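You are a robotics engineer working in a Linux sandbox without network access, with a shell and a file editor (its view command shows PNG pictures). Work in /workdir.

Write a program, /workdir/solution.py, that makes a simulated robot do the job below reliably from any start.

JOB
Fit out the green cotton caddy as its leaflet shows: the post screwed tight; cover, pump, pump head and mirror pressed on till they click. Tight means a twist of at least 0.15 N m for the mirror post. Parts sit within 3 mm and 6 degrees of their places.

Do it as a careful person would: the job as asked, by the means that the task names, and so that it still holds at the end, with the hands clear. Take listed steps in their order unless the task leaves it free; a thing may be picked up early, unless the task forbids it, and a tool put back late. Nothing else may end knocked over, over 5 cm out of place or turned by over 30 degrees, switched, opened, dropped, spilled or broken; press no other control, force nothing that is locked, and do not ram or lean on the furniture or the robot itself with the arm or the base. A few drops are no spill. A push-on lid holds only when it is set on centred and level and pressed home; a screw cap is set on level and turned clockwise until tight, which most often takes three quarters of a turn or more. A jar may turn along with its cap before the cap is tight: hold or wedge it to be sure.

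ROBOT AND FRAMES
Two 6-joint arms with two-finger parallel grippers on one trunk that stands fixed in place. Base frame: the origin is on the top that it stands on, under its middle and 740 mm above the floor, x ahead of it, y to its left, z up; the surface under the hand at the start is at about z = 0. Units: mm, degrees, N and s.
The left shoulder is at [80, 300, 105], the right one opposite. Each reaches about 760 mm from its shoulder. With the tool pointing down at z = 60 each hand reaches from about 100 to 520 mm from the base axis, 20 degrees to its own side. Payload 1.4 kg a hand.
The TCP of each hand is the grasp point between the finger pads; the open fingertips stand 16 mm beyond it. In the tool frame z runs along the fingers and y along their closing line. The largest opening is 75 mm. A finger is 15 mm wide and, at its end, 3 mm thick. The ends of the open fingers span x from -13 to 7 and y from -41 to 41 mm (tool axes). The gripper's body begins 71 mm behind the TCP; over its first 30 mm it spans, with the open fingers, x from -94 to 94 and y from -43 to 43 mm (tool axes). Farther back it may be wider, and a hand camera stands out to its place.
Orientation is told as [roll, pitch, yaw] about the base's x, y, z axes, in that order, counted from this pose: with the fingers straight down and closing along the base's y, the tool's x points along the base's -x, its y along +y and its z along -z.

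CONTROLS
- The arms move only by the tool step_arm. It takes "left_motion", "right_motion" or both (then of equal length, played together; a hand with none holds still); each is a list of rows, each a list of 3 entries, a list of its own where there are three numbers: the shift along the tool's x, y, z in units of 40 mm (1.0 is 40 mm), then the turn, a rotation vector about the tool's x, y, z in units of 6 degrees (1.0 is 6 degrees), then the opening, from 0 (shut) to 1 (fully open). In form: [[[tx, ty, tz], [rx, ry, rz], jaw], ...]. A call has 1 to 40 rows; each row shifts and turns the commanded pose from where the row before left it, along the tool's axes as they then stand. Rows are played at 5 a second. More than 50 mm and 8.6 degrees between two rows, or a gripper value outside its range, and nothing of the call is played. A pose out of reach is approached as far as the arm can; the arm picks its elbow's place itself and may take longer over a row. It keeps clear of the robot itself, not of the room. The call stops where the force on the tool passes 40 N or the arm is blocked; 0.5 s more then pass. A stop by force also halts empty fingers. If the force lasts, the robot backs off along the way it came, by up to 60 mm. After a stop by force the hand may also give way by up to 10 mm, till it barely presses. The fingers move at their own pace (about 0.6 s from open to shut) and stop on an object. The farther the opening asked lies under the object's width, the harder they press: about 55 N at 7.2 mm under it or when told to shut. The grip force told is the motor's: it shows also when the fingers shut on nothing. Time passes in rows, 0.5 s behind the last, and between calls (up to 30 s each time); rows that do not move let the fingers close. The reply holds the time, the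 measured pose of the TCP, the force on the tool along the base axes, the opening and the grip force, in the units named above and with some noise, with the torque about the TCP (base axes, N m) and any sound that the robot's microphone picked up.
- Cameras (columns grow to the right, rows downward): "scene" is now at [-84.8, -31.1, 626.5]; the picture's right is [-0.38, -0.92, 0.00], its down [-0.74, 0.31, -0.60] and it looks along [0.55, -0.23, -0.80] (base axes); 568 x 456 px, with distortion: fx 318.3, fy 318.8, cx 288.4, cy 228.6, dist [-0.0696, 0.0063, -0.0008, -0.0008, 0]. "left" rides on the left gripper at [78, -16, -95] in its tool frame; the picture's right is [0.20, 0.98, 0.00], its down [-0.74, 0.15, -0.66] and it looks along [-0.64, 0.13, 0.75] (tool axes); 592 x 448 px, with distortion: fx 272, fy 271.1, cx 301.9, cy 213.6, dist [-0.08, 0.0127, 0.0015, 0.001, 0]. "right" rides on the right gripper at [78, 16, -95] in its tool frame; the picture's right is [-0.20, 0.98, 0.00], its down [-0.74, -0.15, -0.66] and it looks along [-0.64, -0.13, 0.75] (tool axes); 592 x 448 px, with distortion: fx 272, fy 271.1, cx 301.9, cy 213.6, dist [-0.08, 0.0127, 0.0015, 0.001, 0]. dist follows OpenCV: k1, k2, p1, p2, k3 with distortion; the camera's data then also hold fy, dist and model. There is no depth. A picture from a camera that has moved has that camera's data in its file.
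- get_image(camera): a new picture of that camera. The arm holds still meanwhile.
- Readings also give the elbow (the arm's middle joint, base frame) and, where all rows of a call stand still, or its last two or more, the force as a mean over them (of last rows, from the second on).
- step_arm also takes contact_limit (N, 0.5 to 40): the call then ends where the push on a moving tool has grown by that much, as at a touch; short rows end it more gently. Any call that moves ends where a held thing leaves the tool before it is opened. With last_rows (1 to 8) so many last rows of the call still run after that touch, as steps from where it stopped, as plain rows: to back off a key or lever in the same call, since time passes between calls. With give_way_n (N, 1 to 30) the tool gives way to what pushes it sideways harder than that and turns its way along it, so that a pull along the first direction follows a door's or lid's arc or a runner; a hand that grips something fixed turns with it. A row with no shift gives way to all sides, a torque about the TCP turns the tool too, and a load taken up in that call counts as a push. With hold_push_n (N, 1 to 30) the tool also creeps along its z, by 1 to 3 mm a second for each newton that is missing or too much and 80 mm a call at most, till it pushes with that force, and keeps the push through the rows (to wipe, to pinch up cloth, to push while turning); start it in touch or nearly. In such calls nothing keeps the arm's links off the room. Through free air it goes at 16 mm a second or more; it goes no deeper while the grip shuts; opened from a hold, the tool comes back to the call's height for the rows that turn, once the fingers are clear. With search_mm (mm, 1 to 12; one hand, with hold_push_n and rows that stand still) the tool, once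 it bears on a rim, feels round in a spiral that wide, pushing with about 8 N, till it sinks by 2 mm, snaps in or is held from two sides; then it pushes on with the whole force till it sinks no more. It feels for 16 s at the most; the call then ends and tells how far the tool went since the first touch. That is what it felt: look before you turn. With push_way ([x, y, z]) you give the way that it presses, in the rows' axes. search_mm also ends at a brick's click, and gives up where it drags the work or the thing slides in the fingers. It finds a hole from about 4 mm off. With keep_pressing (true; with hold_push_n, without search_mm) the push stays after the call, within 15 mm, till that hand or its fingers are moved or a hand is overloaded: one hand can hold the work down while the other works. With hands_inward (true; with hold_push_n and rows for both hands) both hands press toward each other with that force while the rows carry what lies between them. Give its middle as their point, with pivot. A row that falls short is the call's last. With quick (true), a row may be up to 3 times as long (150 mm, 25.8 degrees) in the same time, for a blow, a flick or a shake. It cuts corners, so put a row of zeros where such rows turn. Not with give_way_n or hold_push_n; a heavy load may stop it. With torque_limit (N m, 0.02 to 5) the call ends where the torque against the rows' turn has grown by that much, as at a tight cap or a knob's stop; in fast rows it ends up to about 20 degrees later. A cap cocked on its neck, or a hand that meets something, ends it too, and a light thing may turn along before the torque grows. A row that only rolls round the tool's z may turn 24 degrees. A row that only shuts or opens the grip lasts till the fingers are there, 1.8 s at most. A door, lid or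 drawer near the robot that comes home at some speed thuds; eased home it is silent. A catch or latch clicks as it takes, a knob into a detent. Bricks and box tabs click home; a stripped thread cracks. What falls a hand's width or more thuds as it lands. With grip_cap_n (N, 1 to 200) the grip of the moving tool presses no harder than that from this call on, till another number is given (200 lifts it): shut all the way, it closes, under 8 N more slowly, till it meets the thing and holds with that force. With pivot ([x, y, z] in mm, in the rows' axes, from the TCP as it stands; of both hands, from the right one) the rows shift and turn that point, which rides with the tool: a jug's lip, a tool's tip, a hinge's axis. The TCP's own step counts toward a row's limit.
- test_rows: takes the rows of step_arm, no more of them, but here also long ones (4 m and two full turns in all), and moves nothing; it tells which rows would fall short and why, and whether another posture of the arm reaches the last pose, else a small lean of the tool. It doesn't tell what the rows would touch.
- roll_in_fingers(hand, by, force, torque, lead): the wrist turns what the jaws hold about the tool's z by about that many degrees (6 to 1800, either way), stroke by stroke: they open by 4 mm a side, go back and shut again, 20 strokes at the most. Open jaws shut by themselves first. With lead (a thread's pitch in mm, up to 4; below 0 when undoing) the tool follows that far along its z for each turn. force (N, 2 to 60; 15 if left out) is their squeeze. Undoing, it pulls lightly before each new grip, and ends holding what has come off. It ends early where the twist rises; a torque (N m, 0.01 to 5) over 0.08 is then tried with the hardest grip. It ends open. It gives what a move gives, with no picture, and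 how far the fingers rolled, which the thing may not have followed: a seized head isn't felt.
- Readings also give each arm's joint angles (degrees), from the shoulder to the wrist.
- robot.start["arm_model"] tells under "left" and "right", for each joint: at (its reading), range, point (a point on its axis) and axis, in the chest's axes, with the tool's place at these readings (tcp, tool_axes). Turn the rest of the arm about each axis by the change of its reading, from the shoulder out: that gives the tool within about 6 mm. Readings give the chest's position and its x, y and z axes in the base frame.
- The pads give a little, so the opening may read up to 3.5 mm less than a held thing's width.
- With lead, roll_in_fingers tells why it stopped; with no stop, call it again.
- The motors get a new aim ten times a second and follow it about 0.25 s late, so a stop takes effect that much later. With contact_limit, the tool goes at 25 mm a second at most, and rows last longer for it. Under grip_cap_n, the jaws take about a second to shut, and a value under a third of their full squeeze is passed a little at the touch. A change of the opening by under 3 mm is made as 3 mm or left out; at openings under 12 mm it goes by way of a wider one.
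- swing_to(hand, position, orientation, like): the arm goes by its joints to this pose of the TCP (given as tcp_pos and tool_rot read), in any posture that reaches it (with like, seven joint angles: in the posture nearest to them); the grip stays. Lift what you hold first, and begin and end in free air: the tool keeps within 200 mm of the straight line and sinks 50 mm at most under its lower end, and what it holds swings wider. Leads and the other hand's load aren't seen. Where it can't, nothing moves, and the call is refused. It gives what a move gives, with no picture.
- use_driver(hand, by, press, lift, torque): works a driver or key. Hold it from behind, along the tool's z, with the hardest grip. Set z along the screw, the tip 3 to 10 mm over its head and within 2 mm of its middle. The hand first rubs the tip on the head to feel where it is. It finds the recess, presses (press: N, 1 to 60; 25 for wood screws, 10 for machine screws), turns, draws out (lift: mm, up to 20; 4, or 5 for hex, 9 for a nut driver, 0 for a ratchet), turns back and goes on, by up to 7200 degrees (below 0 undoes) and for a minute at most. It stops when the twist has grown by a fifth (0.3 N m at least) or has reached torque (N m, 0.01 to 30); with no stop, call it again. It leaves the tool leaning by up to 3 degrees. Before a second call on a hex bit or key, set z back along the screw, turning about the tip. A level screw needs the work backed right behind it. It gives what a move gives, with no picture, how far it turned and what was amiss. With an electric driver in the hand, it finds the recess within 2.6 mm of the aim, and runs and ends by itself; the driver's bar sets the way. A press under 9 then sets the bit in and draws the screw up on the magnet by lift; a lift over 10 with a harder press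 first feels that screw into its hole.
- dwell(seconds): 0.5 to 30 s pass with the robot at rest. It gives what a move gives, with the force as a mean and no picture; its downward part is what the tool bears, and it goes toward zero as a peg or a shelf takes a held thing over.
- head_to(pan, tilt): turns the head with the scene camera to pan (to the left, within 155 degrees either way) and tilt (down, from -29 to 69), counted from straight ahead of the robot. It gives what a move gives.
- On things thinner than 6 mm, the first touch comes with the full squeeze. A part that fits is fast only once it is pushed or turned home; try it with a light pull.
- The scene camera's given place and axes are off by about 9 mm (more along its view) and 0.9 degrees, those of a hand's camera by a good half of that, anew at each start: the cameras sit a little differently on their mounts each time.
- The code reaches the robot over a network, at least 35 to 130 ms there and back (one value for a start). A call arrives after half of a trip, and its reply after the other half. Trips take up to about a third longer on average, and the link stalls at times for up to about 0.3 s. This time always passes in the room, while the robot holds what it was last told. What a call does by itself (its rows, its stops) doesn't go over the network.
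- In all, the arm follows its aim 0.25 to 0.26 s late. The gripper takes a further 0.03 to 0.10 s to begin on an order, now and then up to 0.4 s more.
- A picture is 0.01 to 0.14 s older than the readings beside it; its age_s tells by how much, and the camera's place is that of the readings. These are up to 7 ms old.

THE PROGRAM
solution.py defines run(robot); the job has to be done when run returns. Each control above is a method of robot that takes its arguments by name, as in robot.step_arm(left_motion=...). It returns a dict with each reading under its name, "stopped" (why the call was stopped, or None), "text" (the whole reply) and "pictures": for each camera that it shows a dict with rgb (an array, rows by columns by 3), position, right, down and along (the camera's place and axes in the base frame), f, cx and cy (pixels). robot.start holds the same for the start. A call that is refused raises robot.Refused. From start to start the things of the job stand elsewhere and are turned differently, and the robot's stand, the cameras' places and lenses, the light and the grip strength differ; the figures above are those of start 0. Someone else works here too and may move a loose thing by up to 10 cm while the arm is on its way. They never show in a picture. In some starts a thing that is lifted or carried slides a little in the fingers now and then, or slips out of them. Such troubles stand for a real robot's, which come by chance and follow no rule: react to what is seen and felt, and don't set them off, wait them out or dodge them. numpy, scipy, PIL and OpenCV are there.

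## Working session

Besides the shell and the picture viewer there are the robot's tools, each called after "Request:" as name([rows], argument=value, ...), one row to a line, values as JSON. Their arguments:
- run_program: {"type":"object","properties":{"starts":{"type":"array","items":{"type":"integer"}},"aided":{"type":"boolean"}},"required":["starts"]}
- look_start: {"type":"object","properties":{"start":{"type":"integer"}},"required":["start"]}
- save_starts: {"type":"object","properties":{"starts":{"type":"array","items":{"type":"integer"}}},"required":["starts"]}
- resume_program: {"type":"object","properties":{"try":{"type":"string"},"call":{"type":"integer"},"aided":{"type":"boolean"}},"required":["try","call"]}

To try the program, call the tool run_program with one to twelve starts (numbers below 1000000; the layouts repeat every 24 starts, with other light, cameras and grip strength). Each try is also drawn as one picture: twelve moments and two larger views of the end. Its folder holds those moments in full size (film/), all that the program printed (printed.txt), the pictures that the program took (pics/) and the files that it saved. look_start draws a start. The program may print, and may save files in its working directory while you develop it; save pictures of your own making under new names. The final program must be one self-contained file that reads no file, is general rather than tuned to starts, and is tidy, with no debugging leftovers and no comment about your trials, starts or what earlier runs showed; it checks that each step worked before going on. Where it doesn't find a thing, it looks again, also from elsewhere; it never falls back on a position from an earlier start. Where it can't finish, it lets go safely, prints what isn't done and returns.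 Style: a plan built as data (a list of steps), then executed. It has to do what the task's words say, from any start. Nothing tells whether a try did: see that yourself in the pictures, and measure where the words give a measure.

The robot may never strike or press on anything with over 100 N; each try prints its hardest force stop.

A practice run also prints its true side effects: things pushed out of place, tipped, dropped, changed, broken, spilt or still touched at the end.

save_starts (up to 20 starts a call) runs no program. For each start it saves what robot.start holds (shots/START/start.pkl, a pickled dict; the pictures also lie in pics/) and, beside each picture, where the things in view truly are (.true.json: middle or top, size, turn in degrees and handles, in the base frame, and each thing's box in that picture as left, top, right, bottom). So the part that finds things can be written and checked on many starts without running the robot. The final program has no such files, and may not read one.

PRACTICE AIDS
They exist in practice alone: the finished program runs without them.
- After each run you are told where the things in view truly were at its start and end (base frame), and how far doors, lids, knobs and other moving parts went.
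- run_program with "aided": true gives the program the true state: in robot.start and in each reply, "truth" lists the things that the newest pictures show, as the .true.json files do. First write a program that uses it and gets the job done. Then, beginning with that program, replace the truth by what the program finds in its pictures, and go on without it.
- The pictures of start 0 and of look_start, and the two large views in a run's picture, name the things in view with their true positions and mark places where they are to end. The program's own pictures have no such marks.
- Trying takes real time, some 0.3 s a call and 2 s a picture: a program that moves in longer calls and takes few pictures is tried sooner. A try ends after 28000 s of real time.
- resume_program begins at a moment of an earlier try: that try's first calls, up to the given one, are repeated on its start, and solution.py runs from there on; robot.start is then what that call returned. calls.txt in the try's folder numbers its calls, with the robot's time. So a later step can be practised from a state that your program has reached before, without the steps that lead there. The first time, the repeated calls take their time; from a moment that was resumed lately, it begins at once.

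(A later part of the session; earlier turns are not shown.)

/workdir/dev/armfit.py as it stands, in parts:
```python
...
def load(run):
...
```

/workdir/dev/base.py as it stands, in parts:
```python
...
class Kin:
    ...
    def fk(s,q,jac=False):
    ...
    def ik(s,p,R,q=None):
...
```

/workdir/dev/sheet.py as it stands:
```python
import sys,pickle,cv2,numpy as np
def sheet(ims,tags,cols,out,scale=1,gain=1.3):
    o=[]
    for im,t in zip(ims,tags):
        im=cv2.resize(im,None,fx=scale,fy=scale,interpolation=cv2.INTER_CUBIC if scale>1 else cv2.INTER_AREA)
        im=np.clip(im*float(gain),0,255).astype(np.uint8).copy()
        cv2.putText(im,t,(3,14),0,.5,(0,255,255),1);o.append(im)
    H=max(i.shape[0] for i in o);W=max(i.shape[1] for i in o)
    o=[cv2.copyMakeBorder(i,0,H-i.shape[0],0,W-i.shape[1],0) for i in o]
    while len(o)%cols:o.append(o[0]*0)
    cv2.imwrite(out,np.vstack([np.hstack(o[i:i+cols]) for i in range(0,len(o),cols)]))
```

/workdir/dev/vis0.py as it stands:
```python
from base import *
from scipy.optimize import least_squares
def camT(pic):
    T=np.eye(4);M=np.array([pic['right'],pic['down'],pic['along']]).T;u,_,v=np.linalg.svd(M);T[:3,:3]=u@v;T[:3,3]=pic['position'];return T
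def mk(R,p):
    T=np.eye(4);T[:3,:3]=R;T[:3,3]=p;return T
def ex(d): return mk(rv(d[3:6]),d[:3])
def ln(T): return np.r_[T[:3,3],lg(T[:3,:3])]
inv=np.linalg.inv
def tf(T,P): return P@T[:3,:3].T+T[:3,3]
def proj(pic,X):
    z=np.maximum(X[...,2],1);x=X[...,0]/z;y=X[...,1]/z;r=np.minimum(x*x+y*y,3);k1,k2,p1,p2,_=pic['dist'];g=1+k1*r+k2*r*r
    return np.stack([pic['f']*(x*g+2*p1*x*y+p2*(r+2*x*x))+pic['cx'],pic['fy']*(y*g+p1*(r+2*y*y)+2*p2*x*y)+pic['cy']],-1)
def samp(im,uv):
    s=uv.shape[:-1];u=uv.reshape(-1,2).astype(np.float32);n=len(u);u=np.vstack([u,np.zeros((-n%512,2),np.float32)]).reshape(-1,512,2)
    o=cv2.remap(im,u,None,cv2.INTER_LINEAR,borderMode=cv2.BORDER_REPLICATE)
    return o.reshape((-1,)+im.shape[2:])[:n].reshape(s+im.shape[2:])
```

View /workdir/start0/pics/000_scene.png

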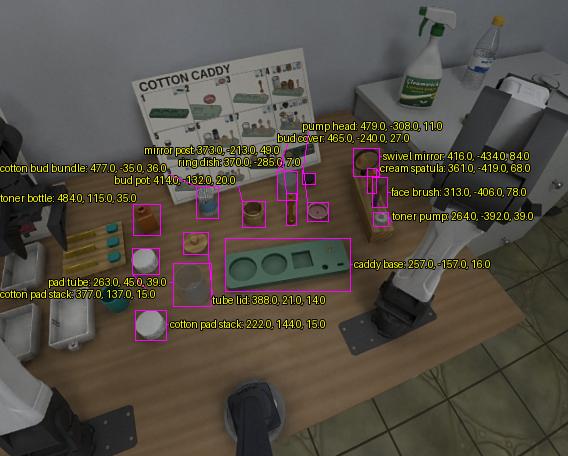

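```bash
cd /workdir && cat dev/armfit3.py dev/armfit.py dev/e4.py dev/bill.py dev/mkviews.py; cat shots/0/pics/000_scene.true.json | head -c 1500; python -c "
import pickle
s=pickle.load(open('shots/0/start.pkl','rb'));print(s.keys());print(s['arm_model']['right'])"
```

```text
from armfit2 import *
def fkb(k,Q):
    R=np.tile(np.eye(3),(len(Q),1,1));t=np.zeros((len(Q),3))
    for i in range(6):
        Ri=Rot.from_rotvec(np.radians(Q[:,i:i+1]-k.at[i])*k.ax[i]).as_matrix()
        t=t+np.einsum('nij,nj->ni',R,k.pt[i]-Ri@k.pt[i]);R=R@Ri
    return R@k.tcp+t,R@k.R
def run(k,S,M,use,verbose=False,comp0=np.zeros(6)):
    sizes=dict(off=6,mount=6,xy=2,z=1,tilt=2,comp=6,gain=6,gp=6,ecc=12,scale=1);sig=dict(off=3,mount=np.array([4,4,4,.6,.6,.6]),xy=15,z=8,tilt=1,comp=1,gain=.02,gp=1,ecc=1,scale=.01)
    Q=np.array([s['qq'] for s in S]);G=np.array([s['g'] for s in S]);TT=np.array([s['true'] for s in S]);C=np.array([260,-100,16.]);ref=np.array([tf(inv(T),C) for T in TT])
    def un(x):
        o={};i=0
        for n,m in sizes.items():
            if n in use:o[n]=x[i:i+m];i+=m
            else:o[n]=np.zeros(m)
        return o
    def res(x,raw=False):
        o=un(x);MM=M@ex(o['mount']);B=rv([*o['tilt'],0])
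        p,R=fkb(k,Q+o['off']+(o['comp']+comp0)*G+o['gain']*(Q-k.at)+o['gp']*np.tanh(G/.03)+o['ecc'][:6]*np.sin(np.radians(Q))+o['ecc'][6:]*np.cos(np.radians(Q)))
        p=(p-k.pt[0])@B.T+k.pt[0]+np.r_[o['xy'],o['z']];R=B@R
        p=p+R@MM[:3,3];R=R@MM[:3,:3]
        r=np.c_[np.einsum('nij,nj->ni',R,ref*(1+o['scale']))+p-C,Rot.from_matrix(R@TT[:,:3,:3].transpose(0,2,1)).as_rotvec(degrees=True)*3]
        if raw:return r
        return np.r_[r.ravel(),np.concatenate([o[n]/sig[n]*.3 for n in use])]
    f=least_squares(res,np.zeros(sum(sizes[n] for n in use)),loss='soft_l1',f_scale=.7,max_nfev=40,x_scale='jac');r=res(f.x,True)
    print('  ',use[2:],'sd',np.median(abs(r),0)*1.48/[1,1,1,3,3,3],'cost %.1f'%f.cost)
    if verbose: print('       ',' '.join(f'{n} {un(f.x)[n]*(100 if n in ("gain","scale") else 1)}' for n in use))
    return un(f.x),r
if __name__=='__main__':
  for rn in sys.argv[1:]:
    out,W=load(rn)
    for h,(k,S) in out.items():
        M=prep(k,S)
        E=np.array([ln(inv(s['cam'])@s['true']) for s in S]);S=[s for s,e in zip(S,E) if abs(e-np.median(E,0))[3:].max()<3];print(rn,h,len(S),ln(M))
        b=['off','mount','xy','z']
        run(k,S,M,b)
        run(k,S,M,b+['comp'],1)
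        for e in ['tilt','gain','gp','ecc','scale']: run(k,S,M,b+['comp',e])
from vis0 import *
import sys
def load(run):
    D=pickle.load(open(run+'/log.pkl','rb'));Ts=pickle.load(open(run+'/Ts.pkl','rb'))
    c=[t for t in D['start']['truth'] if t['name']=='caddy base'][0];W=mk(Rz(c['yaw']),c['centre'][:2]+[0]);out={}
    for h in('right','left'):
        k=Kin(D['start'],h);S=[]
        for l,T in zip(D['log'],Ts):
            if h not in l['pictures']:continue
            rd=l['rd'];q=np.array(rd[h+'_joint angles'])[[0,1,3,4,5,6]];tool=mk(rpy2R(rd[h+'_tool_rot']),rd[h+'_tcp_pos'])
            qc=k.ik(*l['cmd'],q)[0]
            S.append(dict(q=q,tool=tool,cam=camT(l['pictures'][h]),true=W@inv(T),tag=l['tag'],qc=qc))
        out[h]=(k,S)
    return out,W
if __name__=='__main__':
    np.set_printoptions(precision=2,suppress=True,linewidth=200)
    out,W=load(sys.argv[1])
    for h,(k,S) in out.items():
        print(h,ln(inv(S[0]['tool'])@S[0]['cam']))
        for s in S[:24]:
            p,R=k.fk(s['q']);E=s['true']@inv(s['cam']);t=E@s['tool']
            print(s['tag'],s['q'],'fk',(p-s['tool'][:3,3]).round(1),'dp',t[:3,3]-s['tool'][:3,3],'dr',lg(E[:3,:3]),'dq',(s['q']-s['qc']).round(1))
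def run(robot):
    R=Arm(robot,'right');A=R;rng=np.random.default_rng(1)
    A.go(A.cp+[0,0,15],A.cR,1);A.go(A.cp+[20,0,70],toolR(0,25),1)
    p=np.array([290,-70,110.]);M=toolR(35,8)
    A.go(p+[0,0,60],M);A.go(p,M,rest=1)
    q0=A.k.ik(p,M)[0];rec=[]
    def note(tag,qc,pic):
        rd=A.rd;q=A.k.ik(*A.pose(),q0)[0]
        rec.append(dict(tag=tag,qc=qc.copy(),q=q,qj=np.array(rd['right_joint angles'])[[0,1,3,4,5,6]],p=A.pose()[0],cp=A.cp,F=rd['right_ft_force'],pic=A.snap()['pictures']['right'] if pic else None))
    q=q0.copy()
    for i,s in enumerate([1]*10+[-1]*20+[1]*16):
        q=q+.2*s;A.play(A.rows(*A.k.fk(q)));note('sweep',q,i%2)
    band=np.array([.5,.8,.9,.6,.6,.6])
    for name,amps in [('a',[2,-1.7,1.4,-1.2,1,-.8,.6,-.4]),('b',[1.6,1.6,-1.3,-1.3,1.1,1.1,-.9,-.9,.7,.7,-.5,-.5]),('c',[3,-2.6,2.2,-1.9,1.6,-1.4,1.2,-1,.8,-.6,.4])]:
        for i in range(8):
            A.go(p+rng.normal(0,8,3),M@rv(rng.normal(0,3,3)))
            q=A.k.ik(p+rng.normal(0,2,3),M,q0)[0];rows=[]
            for a in amps+[0]: rows+=A.rows(*A.k.fk(q+a*band*[1,1,-1,1,1,1]),mm=49,deg=8.5)
            A.play(rows);note(name,q,True)
    pickle.dump(dict(rec=rec,start=robot.start),open('log.pkl','wb'))
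from vis0 import *
from sheet import sheet
V=pickle.load(open('dev/views.pkl','rb'));X=[v for v in V if v['tag']!='cal'];ims=[]
for n,i in [('mirror post',11),('mirror post',23),('face brush',5),('face brush',13),('cream spatula',3),('swivel mirror',9),('swivel mirror',1),('toner pump',19),('pump head',9),('tube lid',32),('toner bottle',25),('bud pot',17),('ring dish',13),('cotton bud bundle',26)]:
    v=X[i];t=[t for t in v['truth'] if t['name']==n][0];c=np.array(t['centre']);c[2]=t['foot_top_z'][0];d=c-v['T'][:3,3];u=np.cross(d,[0,0,1]);u/=np.linalg.norm(u)
    a,z=np.meshgrid(np.arange(-35,35,.25),np.arange(115,-20,-.25))
    im=samp(v['pic']['rgb'][:,:,::-1].copy(),proj(v['pic'],tf(inv(v['T']),c+a[...,None]*u+z[...,None]*[0,0,1])));im=np.clip(im*1.6,0,255).astype(np.uint8).copy()
    for x in range(-30,31,10): im[::4,(x+35)*4]=(255,255,0)
    for y in range(0,111,10): im[(115-y)*4,::4]=(255,255,0);cv2.putText(im,str(y),(0,(115-y)*4),0,.35,(255,255,0))
    ims.append(im)
sheet(ims,['']*14,7,'v/a.png',1,1)
# calibrated views: every hand picture with its modelled camera pose and the truth of its start
from armfit3 import *
import io,contextlib
comp0=np.array([0,.04,0,.3,.9,.2])
ALL=pickle.load(open('dev/cal.pkl','rb'));V=[];mod={}
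def cam(key,pic):
    k,M,o=mod[key];T=camT(pic)@inv(M);q=k.ik(T[:3,3],T[:3,:3])[0];B=rv([*o['tilt'],0])
    p,R=fkb(k,(q+o['off']+comp0*grav(k,q))[None]);return mk(B@R[0],(p[0]-k.pt[0])@B.T+k.pt[0]+np.r_[o['xy'],o['z']])@M@ex(o['mount'])
for rn,h,k,S,M,W in ALL:
    with contextlib.redirect_stdout(io.StringIO()):mod[rn[-1],h]=(k,M,run(k,S,M,['off','mount','xy','z','tilt'],1,comp0)[0])
    tr=pickle.load(open(rn+'/log.pkl','rb'))['start']['truth']
    for s in S:
        if s['tag']=='cal':V.append(dict(pic=s['pic'],T=s['true'],truth=tr,start=rn[-1],h=h,tag='cal',M=M@ex(mod[rn[-1],h][2]['mount'])))
    if rn[-1]=='0':tr0=tr
for l in pickle.load(open('runs/004_start0/log.pkl','rb'))[:33]:
    h=list(l['pictures'])[0];V.append(dict(pic=l['pictures'][h],T=cam(('0',h),l['pictures'][h]),truth=tr0,start='0',h=h,tag=l['tag'],M=mod['0',h][1]@ex(mod['0',h][2]['mount'])))
pickle.dump(V,open('dev/views.pkl','wb'))
{"time_s": 0.0, "things": [{"name": "caddy base", "centre": [257.0, -157.0, 16.0], "size": [270.0, 86.0, 32.0], "yaw": -101.0, "tilt": 0, "foot_top_z": [0.0, 32.0], "box": [225, 238, 350, 291]}, {"name": "ring dish", "centre": [370.0, -285.0, 7.0], "size": [52.0, 52.0, 13.0], "yaw": -92.0, "tilt": 0, "foot_top_z": [0.0, 13.0], "box": [307, 202, 328, 221]}, {"name": "pad tube", "centre": [263.0, 45.0, 39.0], "size": [58.0, 58.0, 78.0], "yaw": -94.0, "tilt": 0, "foot_top_z": [0.0, 78.0], "box": [173, 263, 211, 306]}, {"name": "bud pot", "centre": [414.0, -132.0, 20.0], "size": [54.0, 54.0, 40.0], "yaw": -55.0, "tilt": 0, "foot_top_z": [0.0, 40.0], "box": [242, 201, 265, 227]}, {"name": "toner bottle", "centre": [484.0, 115.0, 35.0], "size": [40.0, 40.0, 69.0], "yaw": -83.0, "tilt": 0, "foot_top_z": [0.0, 69.0], "box": [133, 204, 160, 235]}, {"name": "cotton pad stack", "centre":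 [222.0, 144.0, 15.0], "size": [50.0, 50.0, 30.0], "yaw": -63.0, "tilt": 0, "foot_top_z": [0.0, 30.0], "box": [135, 310, 166, 340]}, {"name": "cotton pad stack", "centre": [377.0, 137.0, 15.0], "size": [50.0, 50.0, 30.0], "yaw": -98.0, "tilt": 0, "foot_top_z": [0.0, 30.0], "box": [132, 248, 159, 274]}, {"name": "cotton bud bundle", "centre": [477.0, -35.0, 36.0], "size": [41.0, 41.0, 72.0], "yaw": -128.0, "tilt": 0, "foot_top_z": [0.0, 72.0], "box": [196, 186, 218, 218]}, {"name": "tube lid", "centre": [388.0, 21.0, 14.0], "size": [58.0, 58.0, 28.0], "yaw": -83.0, "tilt": 0, "foot_top_z": [0.0, 28.0], "bdict_keys(['stopped', 'text', 't', 'left_tcp_pos', 'left_tool_rot', 'left_ft_force', 'left_ft_torque', 'left_width', 'left_grip_force', 'left_joint angles', 'left_elbow', 'right_tcp_pos', 'right_tool_rot', 'right_ft_force', 'right_ft_torque', 'right_width', 'right_grip_force', 'right_joint angles', 'right_elbow', 'chest position', 'chest axes', 'head pan, tilt', 'pictures', 'arm_model'])
{'at': [-58.73, 1.74, 0.0, 103.16, 74.86, 90.0, -58.64], 'range': [[-148.0, 173.0], [-88.0, 118.0], [0.0, 0.0], [2.0, 175.0], [-88.0, 88.0], [2.0, 178.0], [-118.0, 118.0]], 'point': [[60.0, -300.0, -40.9], [70.4, -317.1, 0.0], [70.4, -317.1, 0.0], [74.6, -323.9, 263.9], [205.5, -539.5, 258.9], [226.1, -573.5, 185.1], [205.7, -539.9, 149.6]], 'axis': [[0.0, 0.0, 1.0], [0.8547, 0.5191, 0.0], [0.0, 0.0, 0.0], [0.8547, 0.5191, 0.0], [0.8547, 0.5191, 0.0], [-0.5191, 0.8547, -0.0043], [0.0022, -0.0037, -1.0]], 'slides': [False, False, False, False, False, False, False], 'tcp': [162.0, -540.3, 18.5], 'tool_axes': [[-1.0, 0.0016, -0.0022], [0.0016, 1.0, -0.0037], [0.0022, -0.0037, -1.0]]}
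```

```bash
cd /workdir && cat > dev/t1.py <<'E'
from vis0 import *
from sheet import sheet
V=pickle.load(open('dev/views.pkl','rb'))
S=[v for v in V if v['tag']!='cal']
print(len(V),len(S),[v['tag'] for v in S])
sheet([v['pic']['rgb'][::-1,::-1,::-1] for v in S[::3]],[v['tag'] for v in S[::3]],3,'v/a.png',1,1.3)
E
python dev/t1.py
```

```text
298 33 ['swivel mirror 25', 'swivel mirror 25', 'cream spatula 25', 'cream spatula 25', 'face brush 25', 'face brush 25', 'toner pump 25', 'toner pump 25', 'pump head 15', 'pump head 40', 'bud cover 15', 'bud cover 40', 'ring dish 15', 'ring dish 40', 'mirror post 15', 'mirror post 40', 'bud pot 15', 'bud pot 40', 'caddy 0', 'caddy 30', 'caddy 0', 'caddy 30', 'caddy 0', 'caddy 30', 'toner bottle 15', 'toner bottle 40', 'cotton bud bundle 40', 'cotton pad stack2 15', 'cotton pad stack2 40', 'tube lid 15', 'tube lid 40', 'pad tube 15', 'pad tube 40']
```

View /workdir/v/a.png

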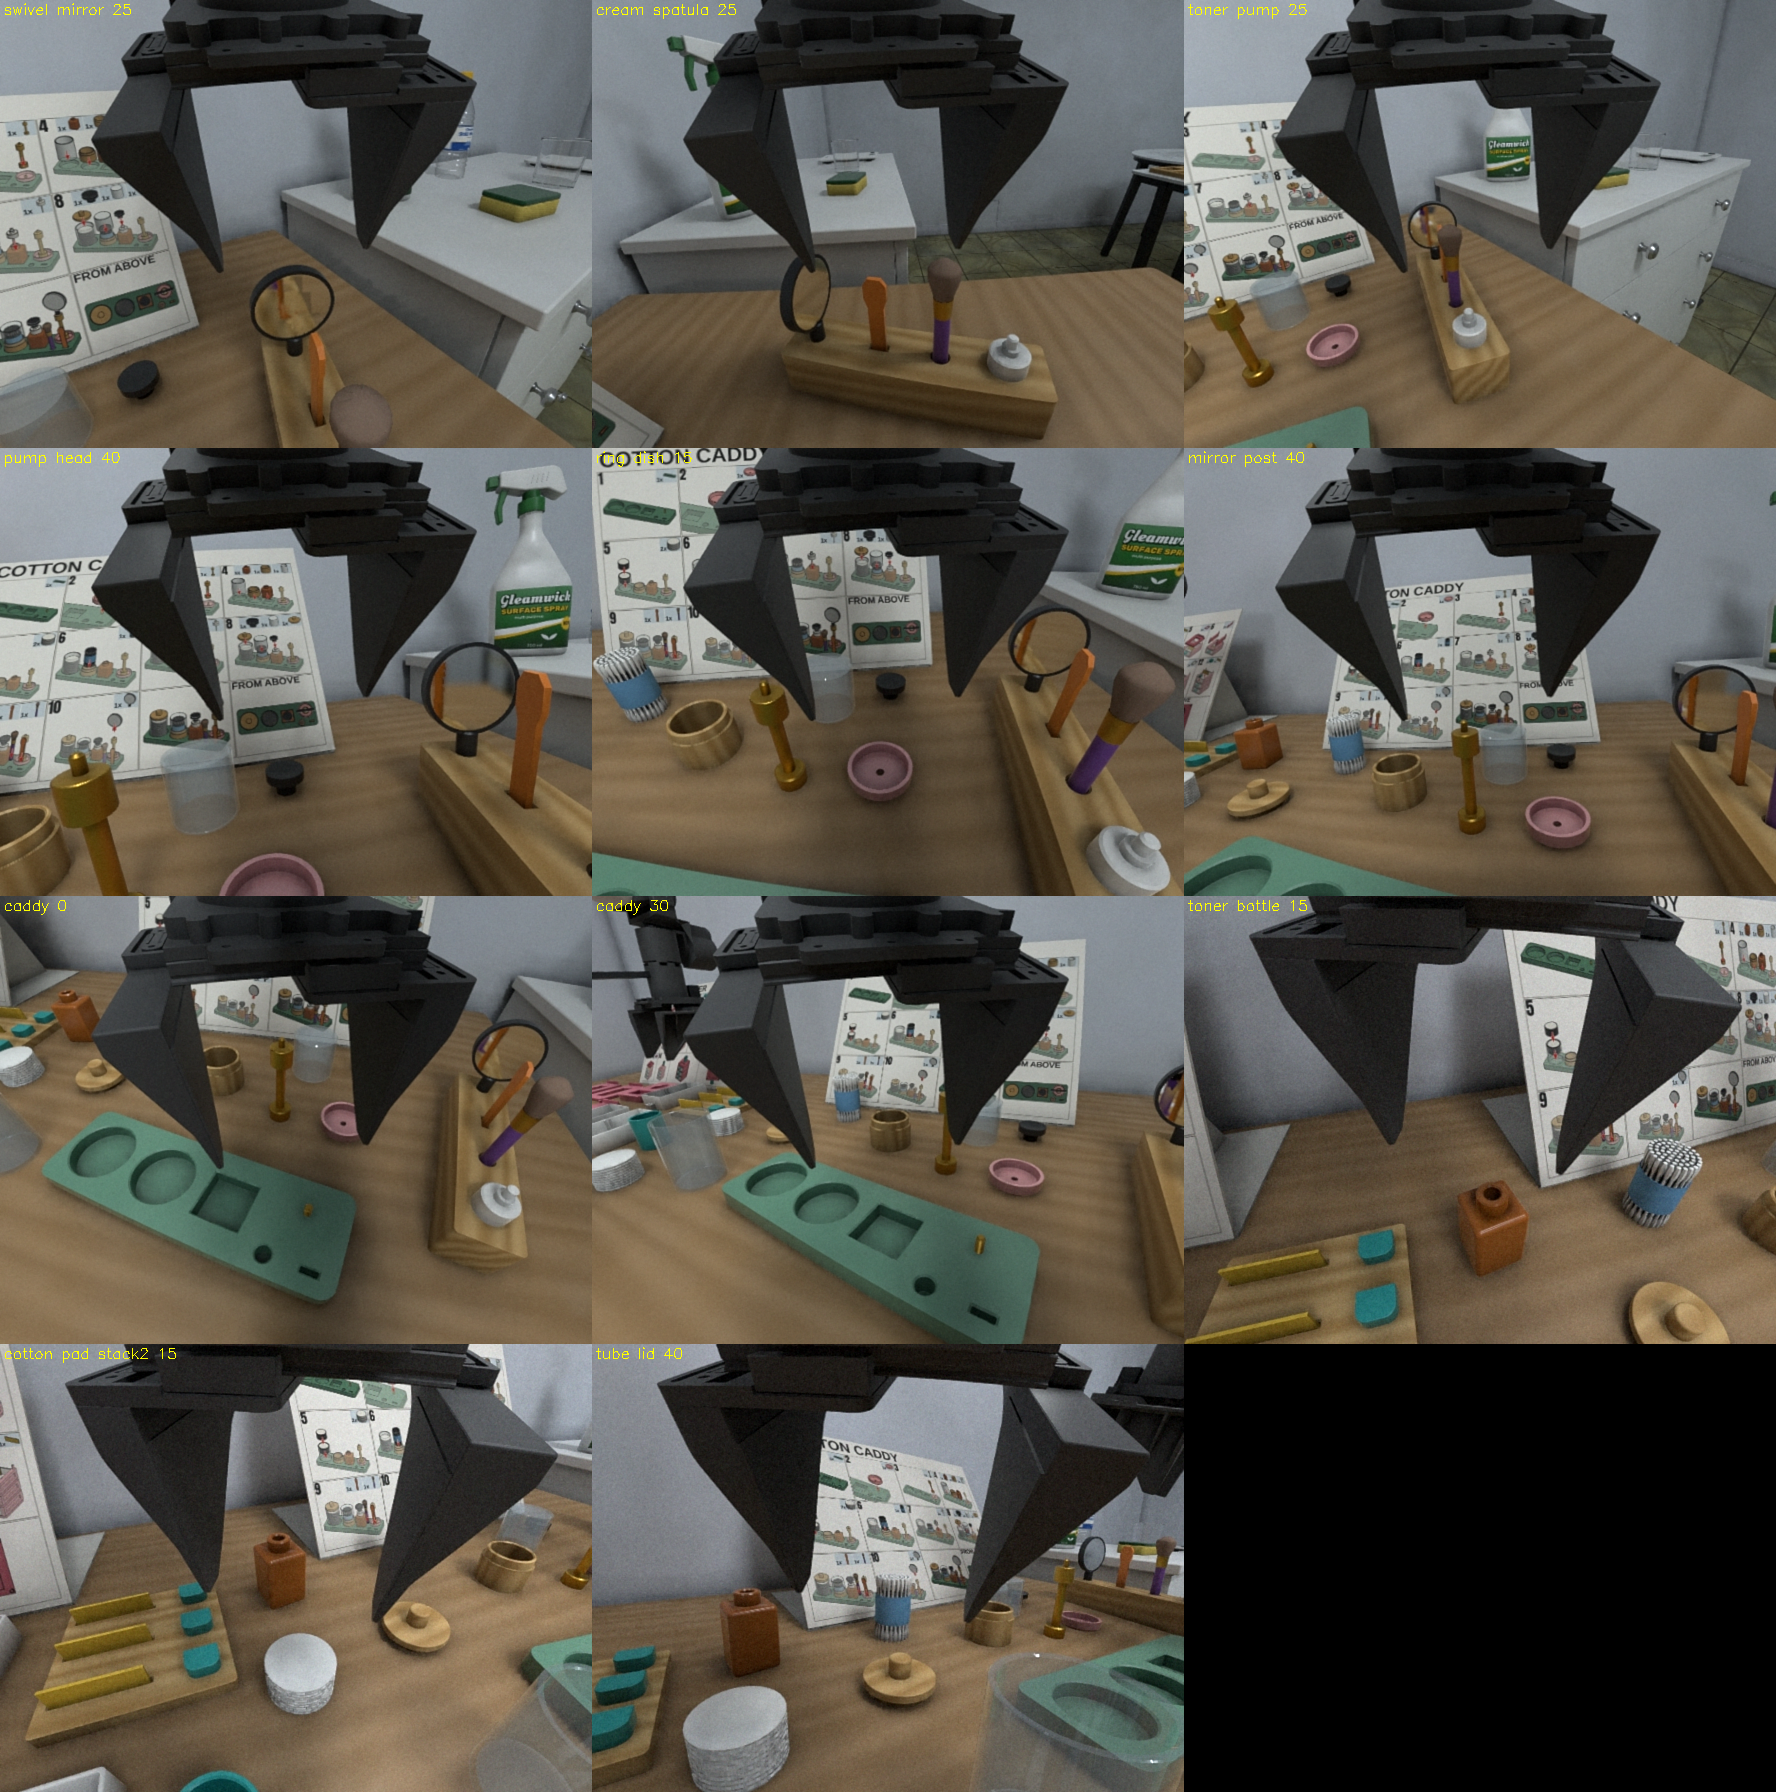

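```bash
cd /workdir && cat > dev/t1.py <<'E'
from vis0 import *
from sheet import sheet
ims=[]
for i in range(20):
    s=pickle.load(open(f'shots/{i}/start.pkl','rb'));ims.append(s['pictures']['scene']['rgb'][60:400,40:480,::-1])
sheet(ims,[str(i) for i in range(20)],4,'v/a.png',1,1.2)
E
python dev/t1.py
```

```text
(no output)
```

View /workdir/v/a.png

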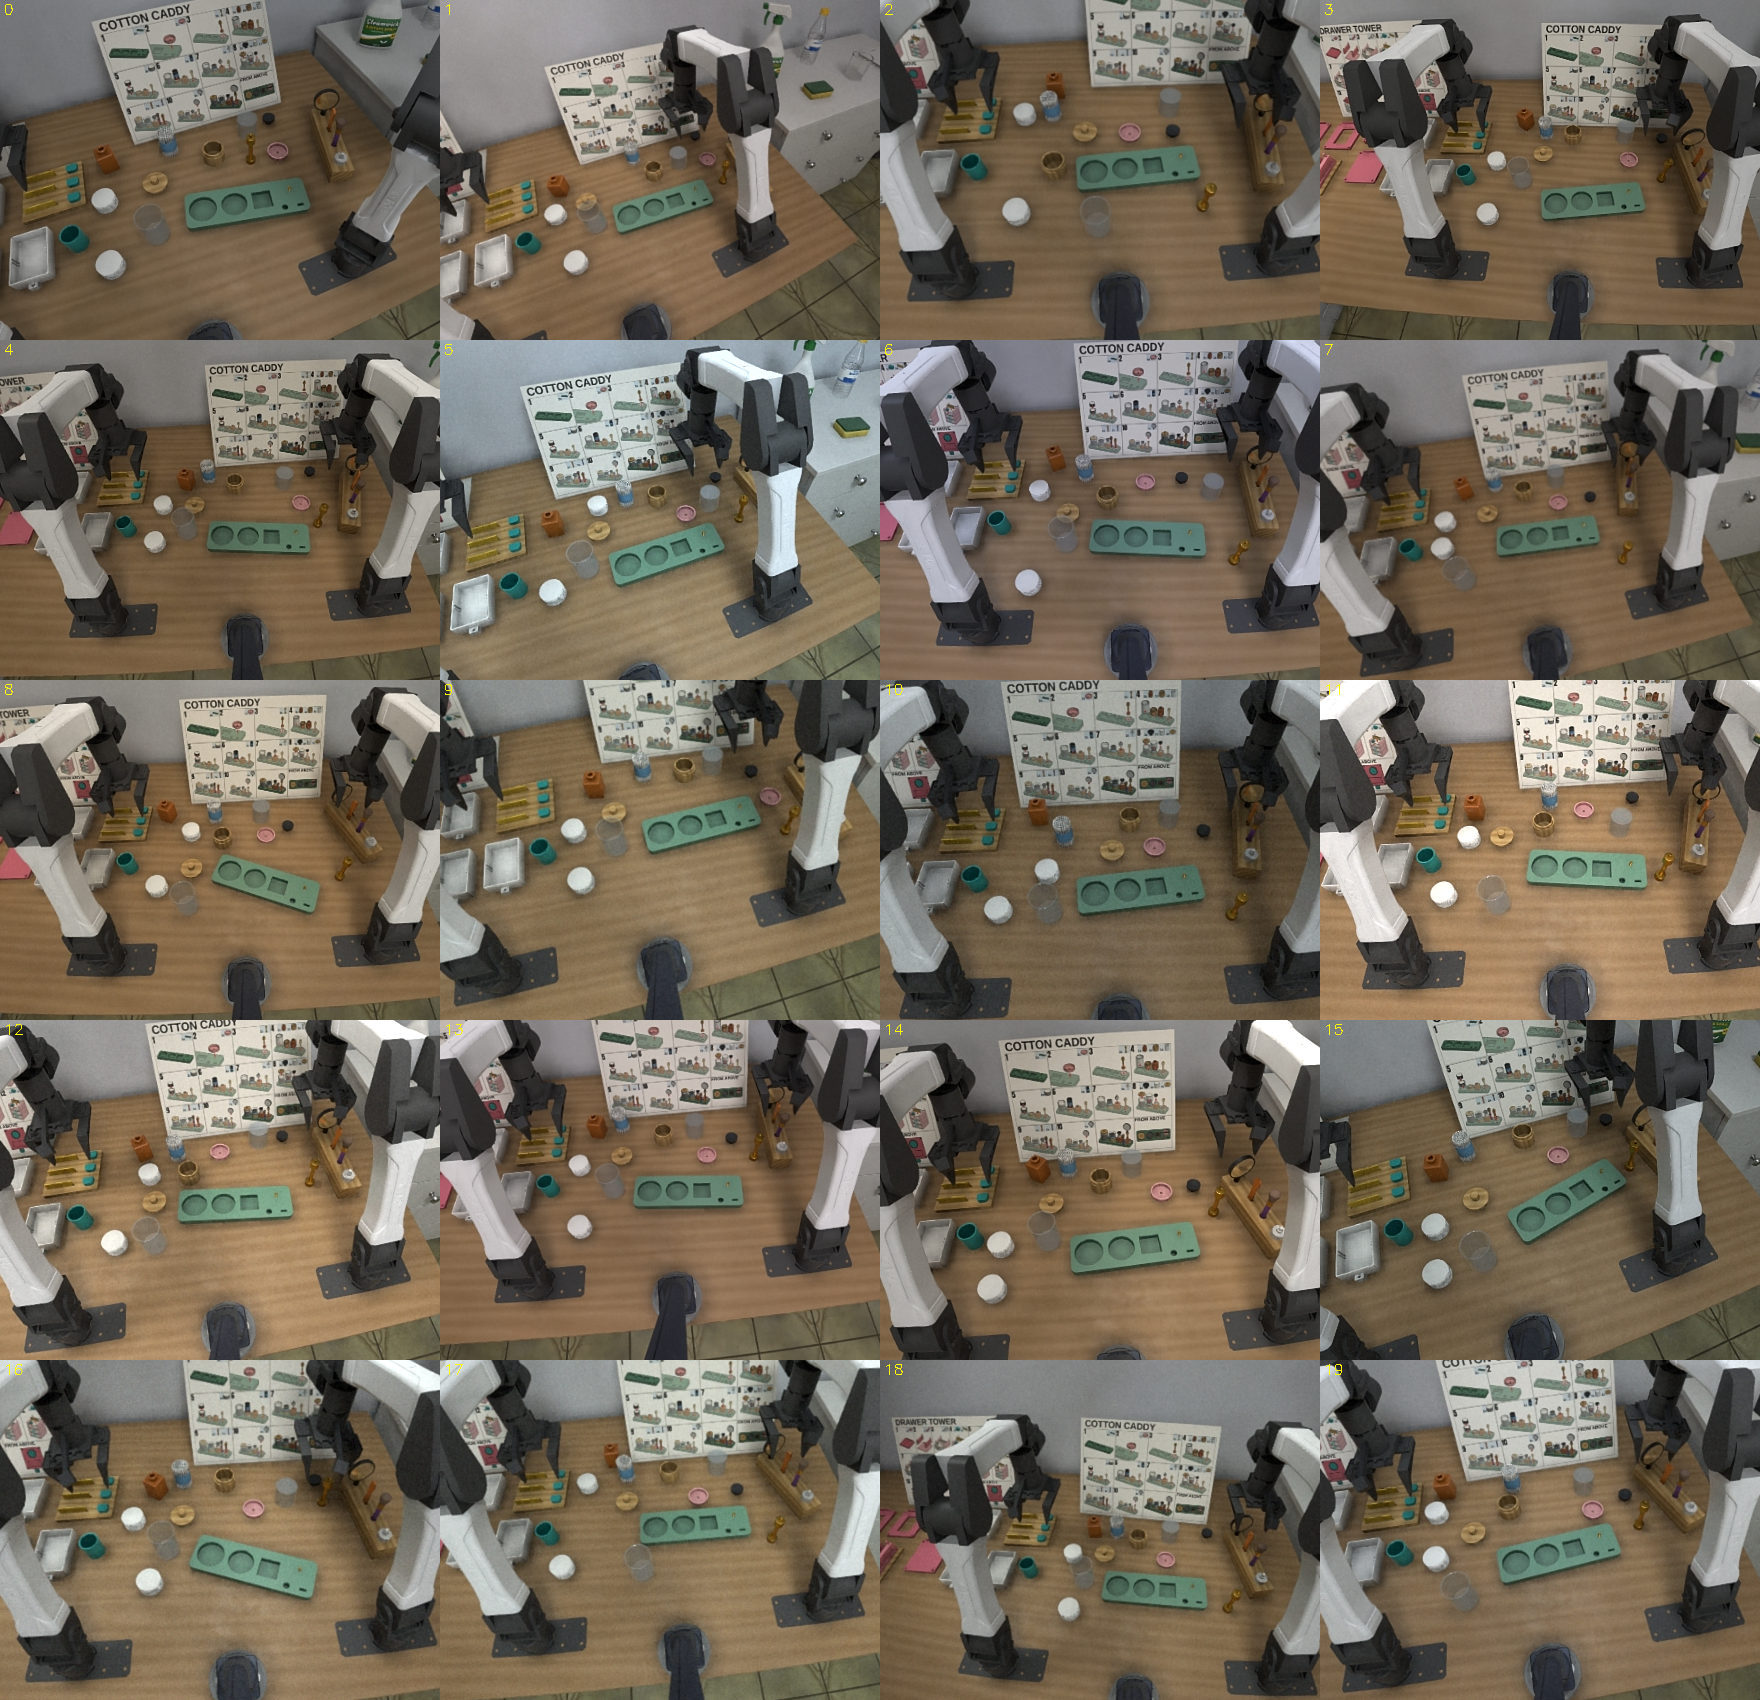

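```bash
cd /workdir && ls runs/005_start2 runs/006_start2 && cat > dev/t1.py <<'E'
from vis0 import *
np.set_printoptions(precision=2,suppress=True,linewidth=200)
import os
for rn in ['runs/006_start2','runs/006_start3']:
    D=pickle.load(open(rn+'/log.pkl','rb'))
    if 'rec' not in D: continue
    q0=D['rec'][0]['qc']
    for r in D['rec'][:46:2]: print((r['qc']-q0)[0].round(1), r['qc']-r['q'], r['F'])
    print()
for i in range(0,20,3):
    s=pickle.load(open(f'shots/{i}/start.pkl','rb'))
    for h in ('left','right'):
        m=s['arm_model'][h];P=np.array(m['point']);R=np.array(m['tool_axes']).T;a=np.array(m['axis'])
        W=P[6]+a[6]*((P[5]-P[6])@a[6])
        print(h,P[0],np.linalg.norm(P[1,:2]-P[0,:2]).round(2),P[1,2],np.linalg.norm(P[3]-P[1]).round(2),np.linalg.norm(P[4]-P[3]).round(2),np.linalg.norm(W-P[4]).round(2),R.T@(m['tcp']-W),s['chest position'],
          round(np.degrees(np.arccos((P[3]-P[1])@(P[4]-P[3])/np.linalg.norm(P[3]-P[1])/np.linalg.norm(P[4]-P[3])))-m['at'][3],2))
print(s['text']);print({k:v for k,v in s['pictures']['right'].items() if k!='rgb'})
E
python dev/t1.py
```

```text
runs/005_start2:
Ts.pkl
calls.txt
film
film.png
log.pkl
pics
printed.txt
solution.py

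runs/006_start2:
calls.txt
film
film.png
log.pkl
out.txt
pics
printed.txt
solution.py
0.0 [ 0.13 -0.51  0.94 -0.18 -0.07  0.03] [-0.8, -1.3, -0.5]
0.4 [ 0.32 -0.08  0.56  0.16  0.34  0.2 ] [2.7, 1.3, 1.3]
0.8 [0.21 0.28 0.67 0.13 0.45 0.48] [2.0, 1.8, 1.9]
1.2 [0.   0.65 0.32 0.38 0.24 0.15] [1.6, -0.4, 1.9]
1.6 [0.17 0.67 0.37 0.33 0.43 0.39] [2.8, 0.5, 1.6]
1.6 [ 0.03  0.47  0.09  0.05  0.25 -0.05] [-0.8, -0.6, 0.9]
1.2 [-0.06  0.07 -0.29 -0.23 -0.06 -0.24] [-1.3, -1.0, -1.5]
0.8 [-0.4  -0.31 -0.67 -0.22 -0.23 -0.37] [-0.3, -0.2, -2.2]
0.4 [-0.36 -0.58 -0.29 -0.54 -0.29 -0.62] [0.9, 1.8, -0.8]
0.0 [-0.33 -0.4  -0.72 -0.2  -0.34 -0.26] [0.5, 1.8, -0.9]
-0.4 [-0.32 -0.61 -0.08 -0.33 -0.34 -0.22] [1.4, 3.6, 0.5]
-0.8 [-0.39 -0.84 -0.48 -0.36 -0.5  -0.49] [-1.3, -0.5, -2.9]
-1.2 [-0.37 -0.94 -0.48 -0.44 -0.17 -0.35] [-3.5, -1.1, -2.8]
-1.6 [-0.37 -0.44 -0.66  0.08 -0.36 -0.11] [-1.8, -2.1, -2.1]
-2.0 [-0.44 -0.78 -0.44 -0.36 -0.54 -0.46] [0.3, -0.4, -2.0]
-2.0 [-0.1  -0.34 -0.54  0.14 -0.21 -0.2 ] [2.5, 2.5, 0.9]
-1.6 [ 0.   -0.01  0.04  0.32  0.09  0.1 ] [1.6, 1.1, 2.1]
-1.2 [0.16 0.44 0.01 0.57 0.33 0.35] [-1.1, -2.1, -1.1]
-0.8 [0.09 0.61 0.25 0.32 0.4  0.35] [-1.4, -1.1, 0.1]
-0.4 [0.15 0.51 0.45 0.27 0.47 0.19] [-0.1, -0.7, 1.3]
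0.0 [0.15 0.74 0.12 0.47 0.32 0.46] [1.8, 0.5, 2.2]
0.4 [0.15 0.6  0.36 0.39 0.32 0.24] [2.3, 0.6, 2.3]
0.8 [0.24 0.45 0.14 0.31 0.59 0.5 ] [-2.0, -1.5, 0.4]

0.0 [ 0.3   0.05  0.54 -0.35 -0.15  0.19] [0.3, 0.0, 0.9]
0.4 [ 0.3   0.37  0.64 -0.28  0.25  0.38] [-0.1, -1.2, -0.3]
0.8 [ 0.26  0.83 -0.07  0.24  0.55  0.32] [0.2, 0.4, 2.2]
1.2 [0.35 0.88 0.09 0.46 0.67 0.6 ] [1.9, -0.3, 1.4]
1.6 [0.27 0.64 0.23 0.4  0.45 0.3 ] [0.9, 0.8, 0.7]
1.6 [0.18 0.41 0.29 0.06 0.44 0.3 ] [0.5, -1.0, 0.2]
1.2 [-0.27  0.02 -0.12 -0.14  0.   -0.15] [3.3, 1.2, 1.6]
0.8 [-0.31 -0.21 -0.64  0.05 -0.3  -0.37] [1.6, 3.3, 0.1]
0.4 [-0.21 -0.59 -0.67 -0.1  -0.57 -0.17] [-0.2, 0.6, -0.7]
0.0 [-0.12 -0.51 -0.52 -0.06 -0.19 -0.35] [1.6, 2.3, -0.4]
-0.4 [-0.11 -0.53 -0.62 -0.26 -0.18 -0.32] [-1.4, 0.5, -2.1]
-0.8 [-0.08 -0.41 -0.8  -0.06 -0.44 -0.27] [0.0, -0.9, -1.8]
-1.2 [-0.13 -0.7  -0.6  -0.3  -0.41 -0.3 ] [-1.1, 0.2, -1.1]
-1.6 [-0.2  -0.47 -0.69 -0.08 -0.5  -0.44] [0.1, 0.3, -2.7]
-2.0 [-0.05 -0.49 -0.84 -0.4  -0.2  -0.38] [0.1, -0.3, -2.0]
-2.0 [-0.25 -0.15 -0.52 -0.08 -0.32 -0.25] [-1.3, -0.9, -2.8]
-1.6 [ 0.01  0.14  0.12 -0.21  0.15  0.19] [-3.0, -3.3, -2.6]
-1.2 [0.03 0.59 0.24 0.3  0.24 0.03] [0.9, -0.6, 2.0]
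-0.8 [0.26 0.54 0.31 0.36 0.61 0.42] [0.5, 0.2, 1.8]
-0.4 [0.22 0.51 0.38 0.34 0.48 0.26] [1.9, 0.7, 2.0]
0.0 [0.27 0.62 0.34 0.4  0.48 0.18] [2.0, -0.2, 1.8]
0.4 [0.22 0.39 0.5  0.08 0.51 0.4 ] [2.8, 0.9, 1.8]
0.8 [0.13 0.53 0.34 0.33 0.6  0.19] [1.9, 1.1, 2.3]

left [ 60.  300.  -40.9] 20.0 0.0 264.06 252.25 74.01 [ 44.03  -0.01 166.33] [0.1, -0.0, 104.9] -13.76
right [  60.  -300.   -40.9] 20.01 0.0 264.02 252.28 73.97 [ 43.99   0.02 166.34] [0.1, -0.0, 104.9] -13.76
left [ 60.  300.  -40.9] 20.0 0.0 264.03 252.21 74.01 [ 43.97   0.08 166.32] [0.1, 0.1, 105.0] -13.77
right [  60.  -300.   -40.9] 20.02 0.0 264.04 252.2 74.05 [ 44.    -0.03 166.23] [0.1, 0.1, 105.0] -13.76
left [ 60.  300.  -40.9] 20.0 0.0 264.04 252.26 74.0 [ 43.95   0.09 166.33] [0.2, -0.1, 105.1] -13.76
right [  60.  -300.   -40.9] 20.0 0.0 264.05 252.27 74.07 [ 44.     0.05 166.28] [0.2, -0.1, 105.1] -13.75
left [ 60.  300.  -40.9] 20.0 0.0 264.04 252.32 74.03 [ 43.96   0.04 166.29] [-0.1, 0.1, 104.9] -13.76
right [  60.  -300.   -40.9] 20.0 0.0 264.03 252.24 74.06 [ 44.01   0.04 166.23] [-0.1, 0.1, 104.9] -13.77
left [ 60.  300.  -40.9] 20.0 0.0 264.0 252.25 74.0 [ 43.99   0.01 166.26] [-0.1, 0.1, 104.8] -13.76
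right [  60.  -300.   -40.9] 20.0 0.0 264.06 252.21 73.98 [ 44.03   0.05 166.3 ] [-0.1, 0.1, 104.8] -13.75
left [ 60.  300.  -40.9] 20.0 0.0 264.05 252.29 74.01 [ 43.97  -0.05 166.36] [-0.1, 0.0, 104.9] -13.75
right [  60.  -300.   -40.9] 20.0 0.0 264.02 252.26 73.93 [ 44.01   0.02 166.28] [-0.1, 0.0, 104.9] -13.75
left [ 60.  300.  -40.9] 20.0 0.0 264.03 252.3 74.01 [ 44.02  -0.04 166.34] [0.0, 0.1, 105.0] -13.75
right [  60.  -300.   -40.9] 20.0 0.0 264.08 252.21 74.08 [ 44.04   0.02 166.22] [0.0, 0.1, 105.0] -13.76
t: 0.0
left_tcp_pos: [396.7, 296.0, 120.6]
left_tool_rot: [-0.3, 0.4, 0.1]
left_ft_force: [0.2, -0.5, -0.5]
left_ft_torque: [-0.01, 0.0, 0.02]
left_width: 74.9
left_grip_force: 0.1
left_joint angles: [0.5, 24.8, 0.0, 75.4, 80.3, 89.7, 0.5]
left_elbow: [190.9, 299.0, 344.8]
right_tcp_pos: [395.9, -295.4, 124.3]
right_tool_rot: [0.4, 1.2, -0.1]
right_ft_force: [0.6, 0.2, 0.0]
right_ft_torque: [-0.02, -0.03, 0.0]
right_width: 74.9
right_grip_force: 0.0
right_joint angles: [0.5, 25.5, 0.0, 73.7, 82.0, 89.6, 0.6]
right_elbow: [194.2, -299.0, 343.0]
chest position: [0.0, 0.1, 105.0]
chest axes: [[1.0, 0.0, 0.0], [0.0, 1.0, 0.0], [0.0, 0.0, 1.0]]
head pan, tilt: [3.7, 49.4]
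{'position': array([ 320.5, -279.8,  220.2]), 'right': array([0.2 , 0.98, 0.  ]), 'down': array([ 0.75, -0.16,  0.64]), 'along': array([ 0.63, -0.13, -0.77]), 'f': 272.0, 'cx': 301.9, 'cy': 213.6, 'fy': 271.1, 'dist': array([-0.08,  0.01,  0.  ,  0.  ,  0.  ]), 'model': 'radial', 'age_s': 0.051}
```

```bash
cd /workdir && cat > dev/t1.py <<'E'
from vis0 import *
np.set_printoptions(precision=2,suppress=True,linewidth=200)
for rn in ['runs/006_start3']:
    D=pickle.load(open(rn+'/log.pkl','rb'));k=Kin(D['start'],'right')
    q0=D['rec'][0]['qc'];M=None
    E=[]
    for r in D['rec']:
        if r['pic'] is None: continue
        pos=np.array([78,16,-95.]);
        if M is None:
            M=ex(np.mean([ln(inv(mk(k.fk(x['qj'])[1],k.fk(x['qj'])[0]))@camT(x['pic'])) for x in D['rec'] if x['pic'] is not None],0))
        T=camT(r['pic'])@inv(M);qp=k.ik(T[:3,3],T[:3,:3],r['q'])[0]
        E.append(np.r_[qp-r['qj'],qp-r['q'],r['p']-T[:3,3]])
        if r['tag']=='sweep':print((r['qc']-q0)[0].round(1), r['qc']-r['qj'],r['qc']-qp)
    print(np.std(E,0))
    print(repr(D['rec'][1]['pic']['right'].tolist()),D['rec'][1]['pic']['position'].tolist(),D['rec'][1]['qj'].tolist())
E
python dev/t1.py
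```

```text
0.2 [ 0.31  0.2   0.73 -0.12  0.    0.33] [ 0.34  0.18  0.72 -0.19  0.02  0.28]
0.6 [ 0.21  0.5   0.33 -0.02  0.3   0.43] [ 0.19  0.53  0.32 -0.04  0.37  0.45]
1.0 [0.31 0.9  0.13 0.28 0.4  0.43] [0.26 0.87 0.18 0.32 0.44 0.41]
1.4 [0.31 0.5  0.23 0.18 0.6  0.63] [0.26 0.4  0.31 0.16 0.56 0.63]
1.8 [0.41 0.6  0.43 0.38 0.7  0.53] [0.41 0.6  0.51 0.29 0.69 0.54]
1.4 [-0.09  0.2   0.03 -0.02  0.3   0.13] [-0.05  0.21  0.15 -0.11  0.26  0.15]
1.0 [-0.29 -0.1  -0.37 -0.32 -0.1  -0.27] [-0.25 -0.11 -0.37 -0.28 -0.11 -0.22]
0.6 [-0.19 -0.4  -0.57 -0.02 -0.4  -0.47] [-0.2  -0.48 -0.58  0.01 -0.37 -0.44]
0.2 [-0.09 -0.6  -0.67 -0.12 -0.4  -0.17] [-0.06 -0.63 -0.62 -0.15 -0.37 -0.2 ]
-0.2 [-0.19 -0.7  -0.67 -0.22 -0.3  -0.17] [-0.25 -0.74 -0.67 -0.18 -0.34 -0.22]
-0.6 [-0.09 -0.5  -0.67 -0.42 -0.3  -0.17] [-0.11 -0.44 -0.8  -0.33 -0.29 -0.14]
-1.0 [-0.29 -0.6  -0.47 -0.22 -0.6  -0.17] [-0.21 -0.61 -0.46 -0.18 -0.62 -0.09]
-1.4 [-0.29 -0.5  -0.47 -0.12 -0.4  -0.37] [-0.3  -0.45 -0.47 -0.14 -0.4  -0.36]
-1.8 [-0.39 -0.6  -0.77 -0.22 -0.5  -0.47] [-0.4  -0.57 -0.82 -0.23 -0.56 -0.45]
-2.2 [-0.29 -0.5  -0.67 -0.42 -0.5  -0.37] [-0.23 -0.44 -0.74 -0.37 -0.41 -0.34]
-1.8 [-0.09 -0.   -0.27  0.08  0.    0.03] [-0.07  0.   -0.22  0.03 -0.04  0.02]
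-1.4 [0.11 0.3  0.23 0.08 0.4  0.33] [0.08 0.36 0.2  0.08 0.38 0.32]
-1.0 [0.21 0.6  0.23 0.38 0.5  0.23] [0.21 0.61 0.27 0.39 0.44 0.19]
-0.6 [0.31 0.6  0.43 0.38 0.7  0.53] [0.34 0.65 0.32 0.43 0.75 0.55]
-0.2 [0.31 0.4  0.33 0.28 0.7  0.43] [0.28 0.43 0.35 0.3  0.69 0.43]
0.2 [0.31 0.7  0.33 0.48 0.7  0.33] [0.33 0.64 0.42 0.44 0.72 0.35]
0.6 [0.01 0.5  0.53 0.18 0.3  0.03] [0.03 0.43 0.6  0.21 0.36 0.01]
1.0 [0.01 0.7  0.13 0.48 0.5  0.33] [0.02 0.68 0.1  0.46 0.49 0.27]
[0.04 0.04 0.06 0.05 0.04 0.03 0.03 0.05 0.07 0.06 0.04 0.03 0.14 0.15 0.16]
[-0.3955, 0.9182, 0.0198] [206.6, -108.5, 193.4] [44.5, 14.0, 91.3, 67.2, 91.7, 9.4]
```

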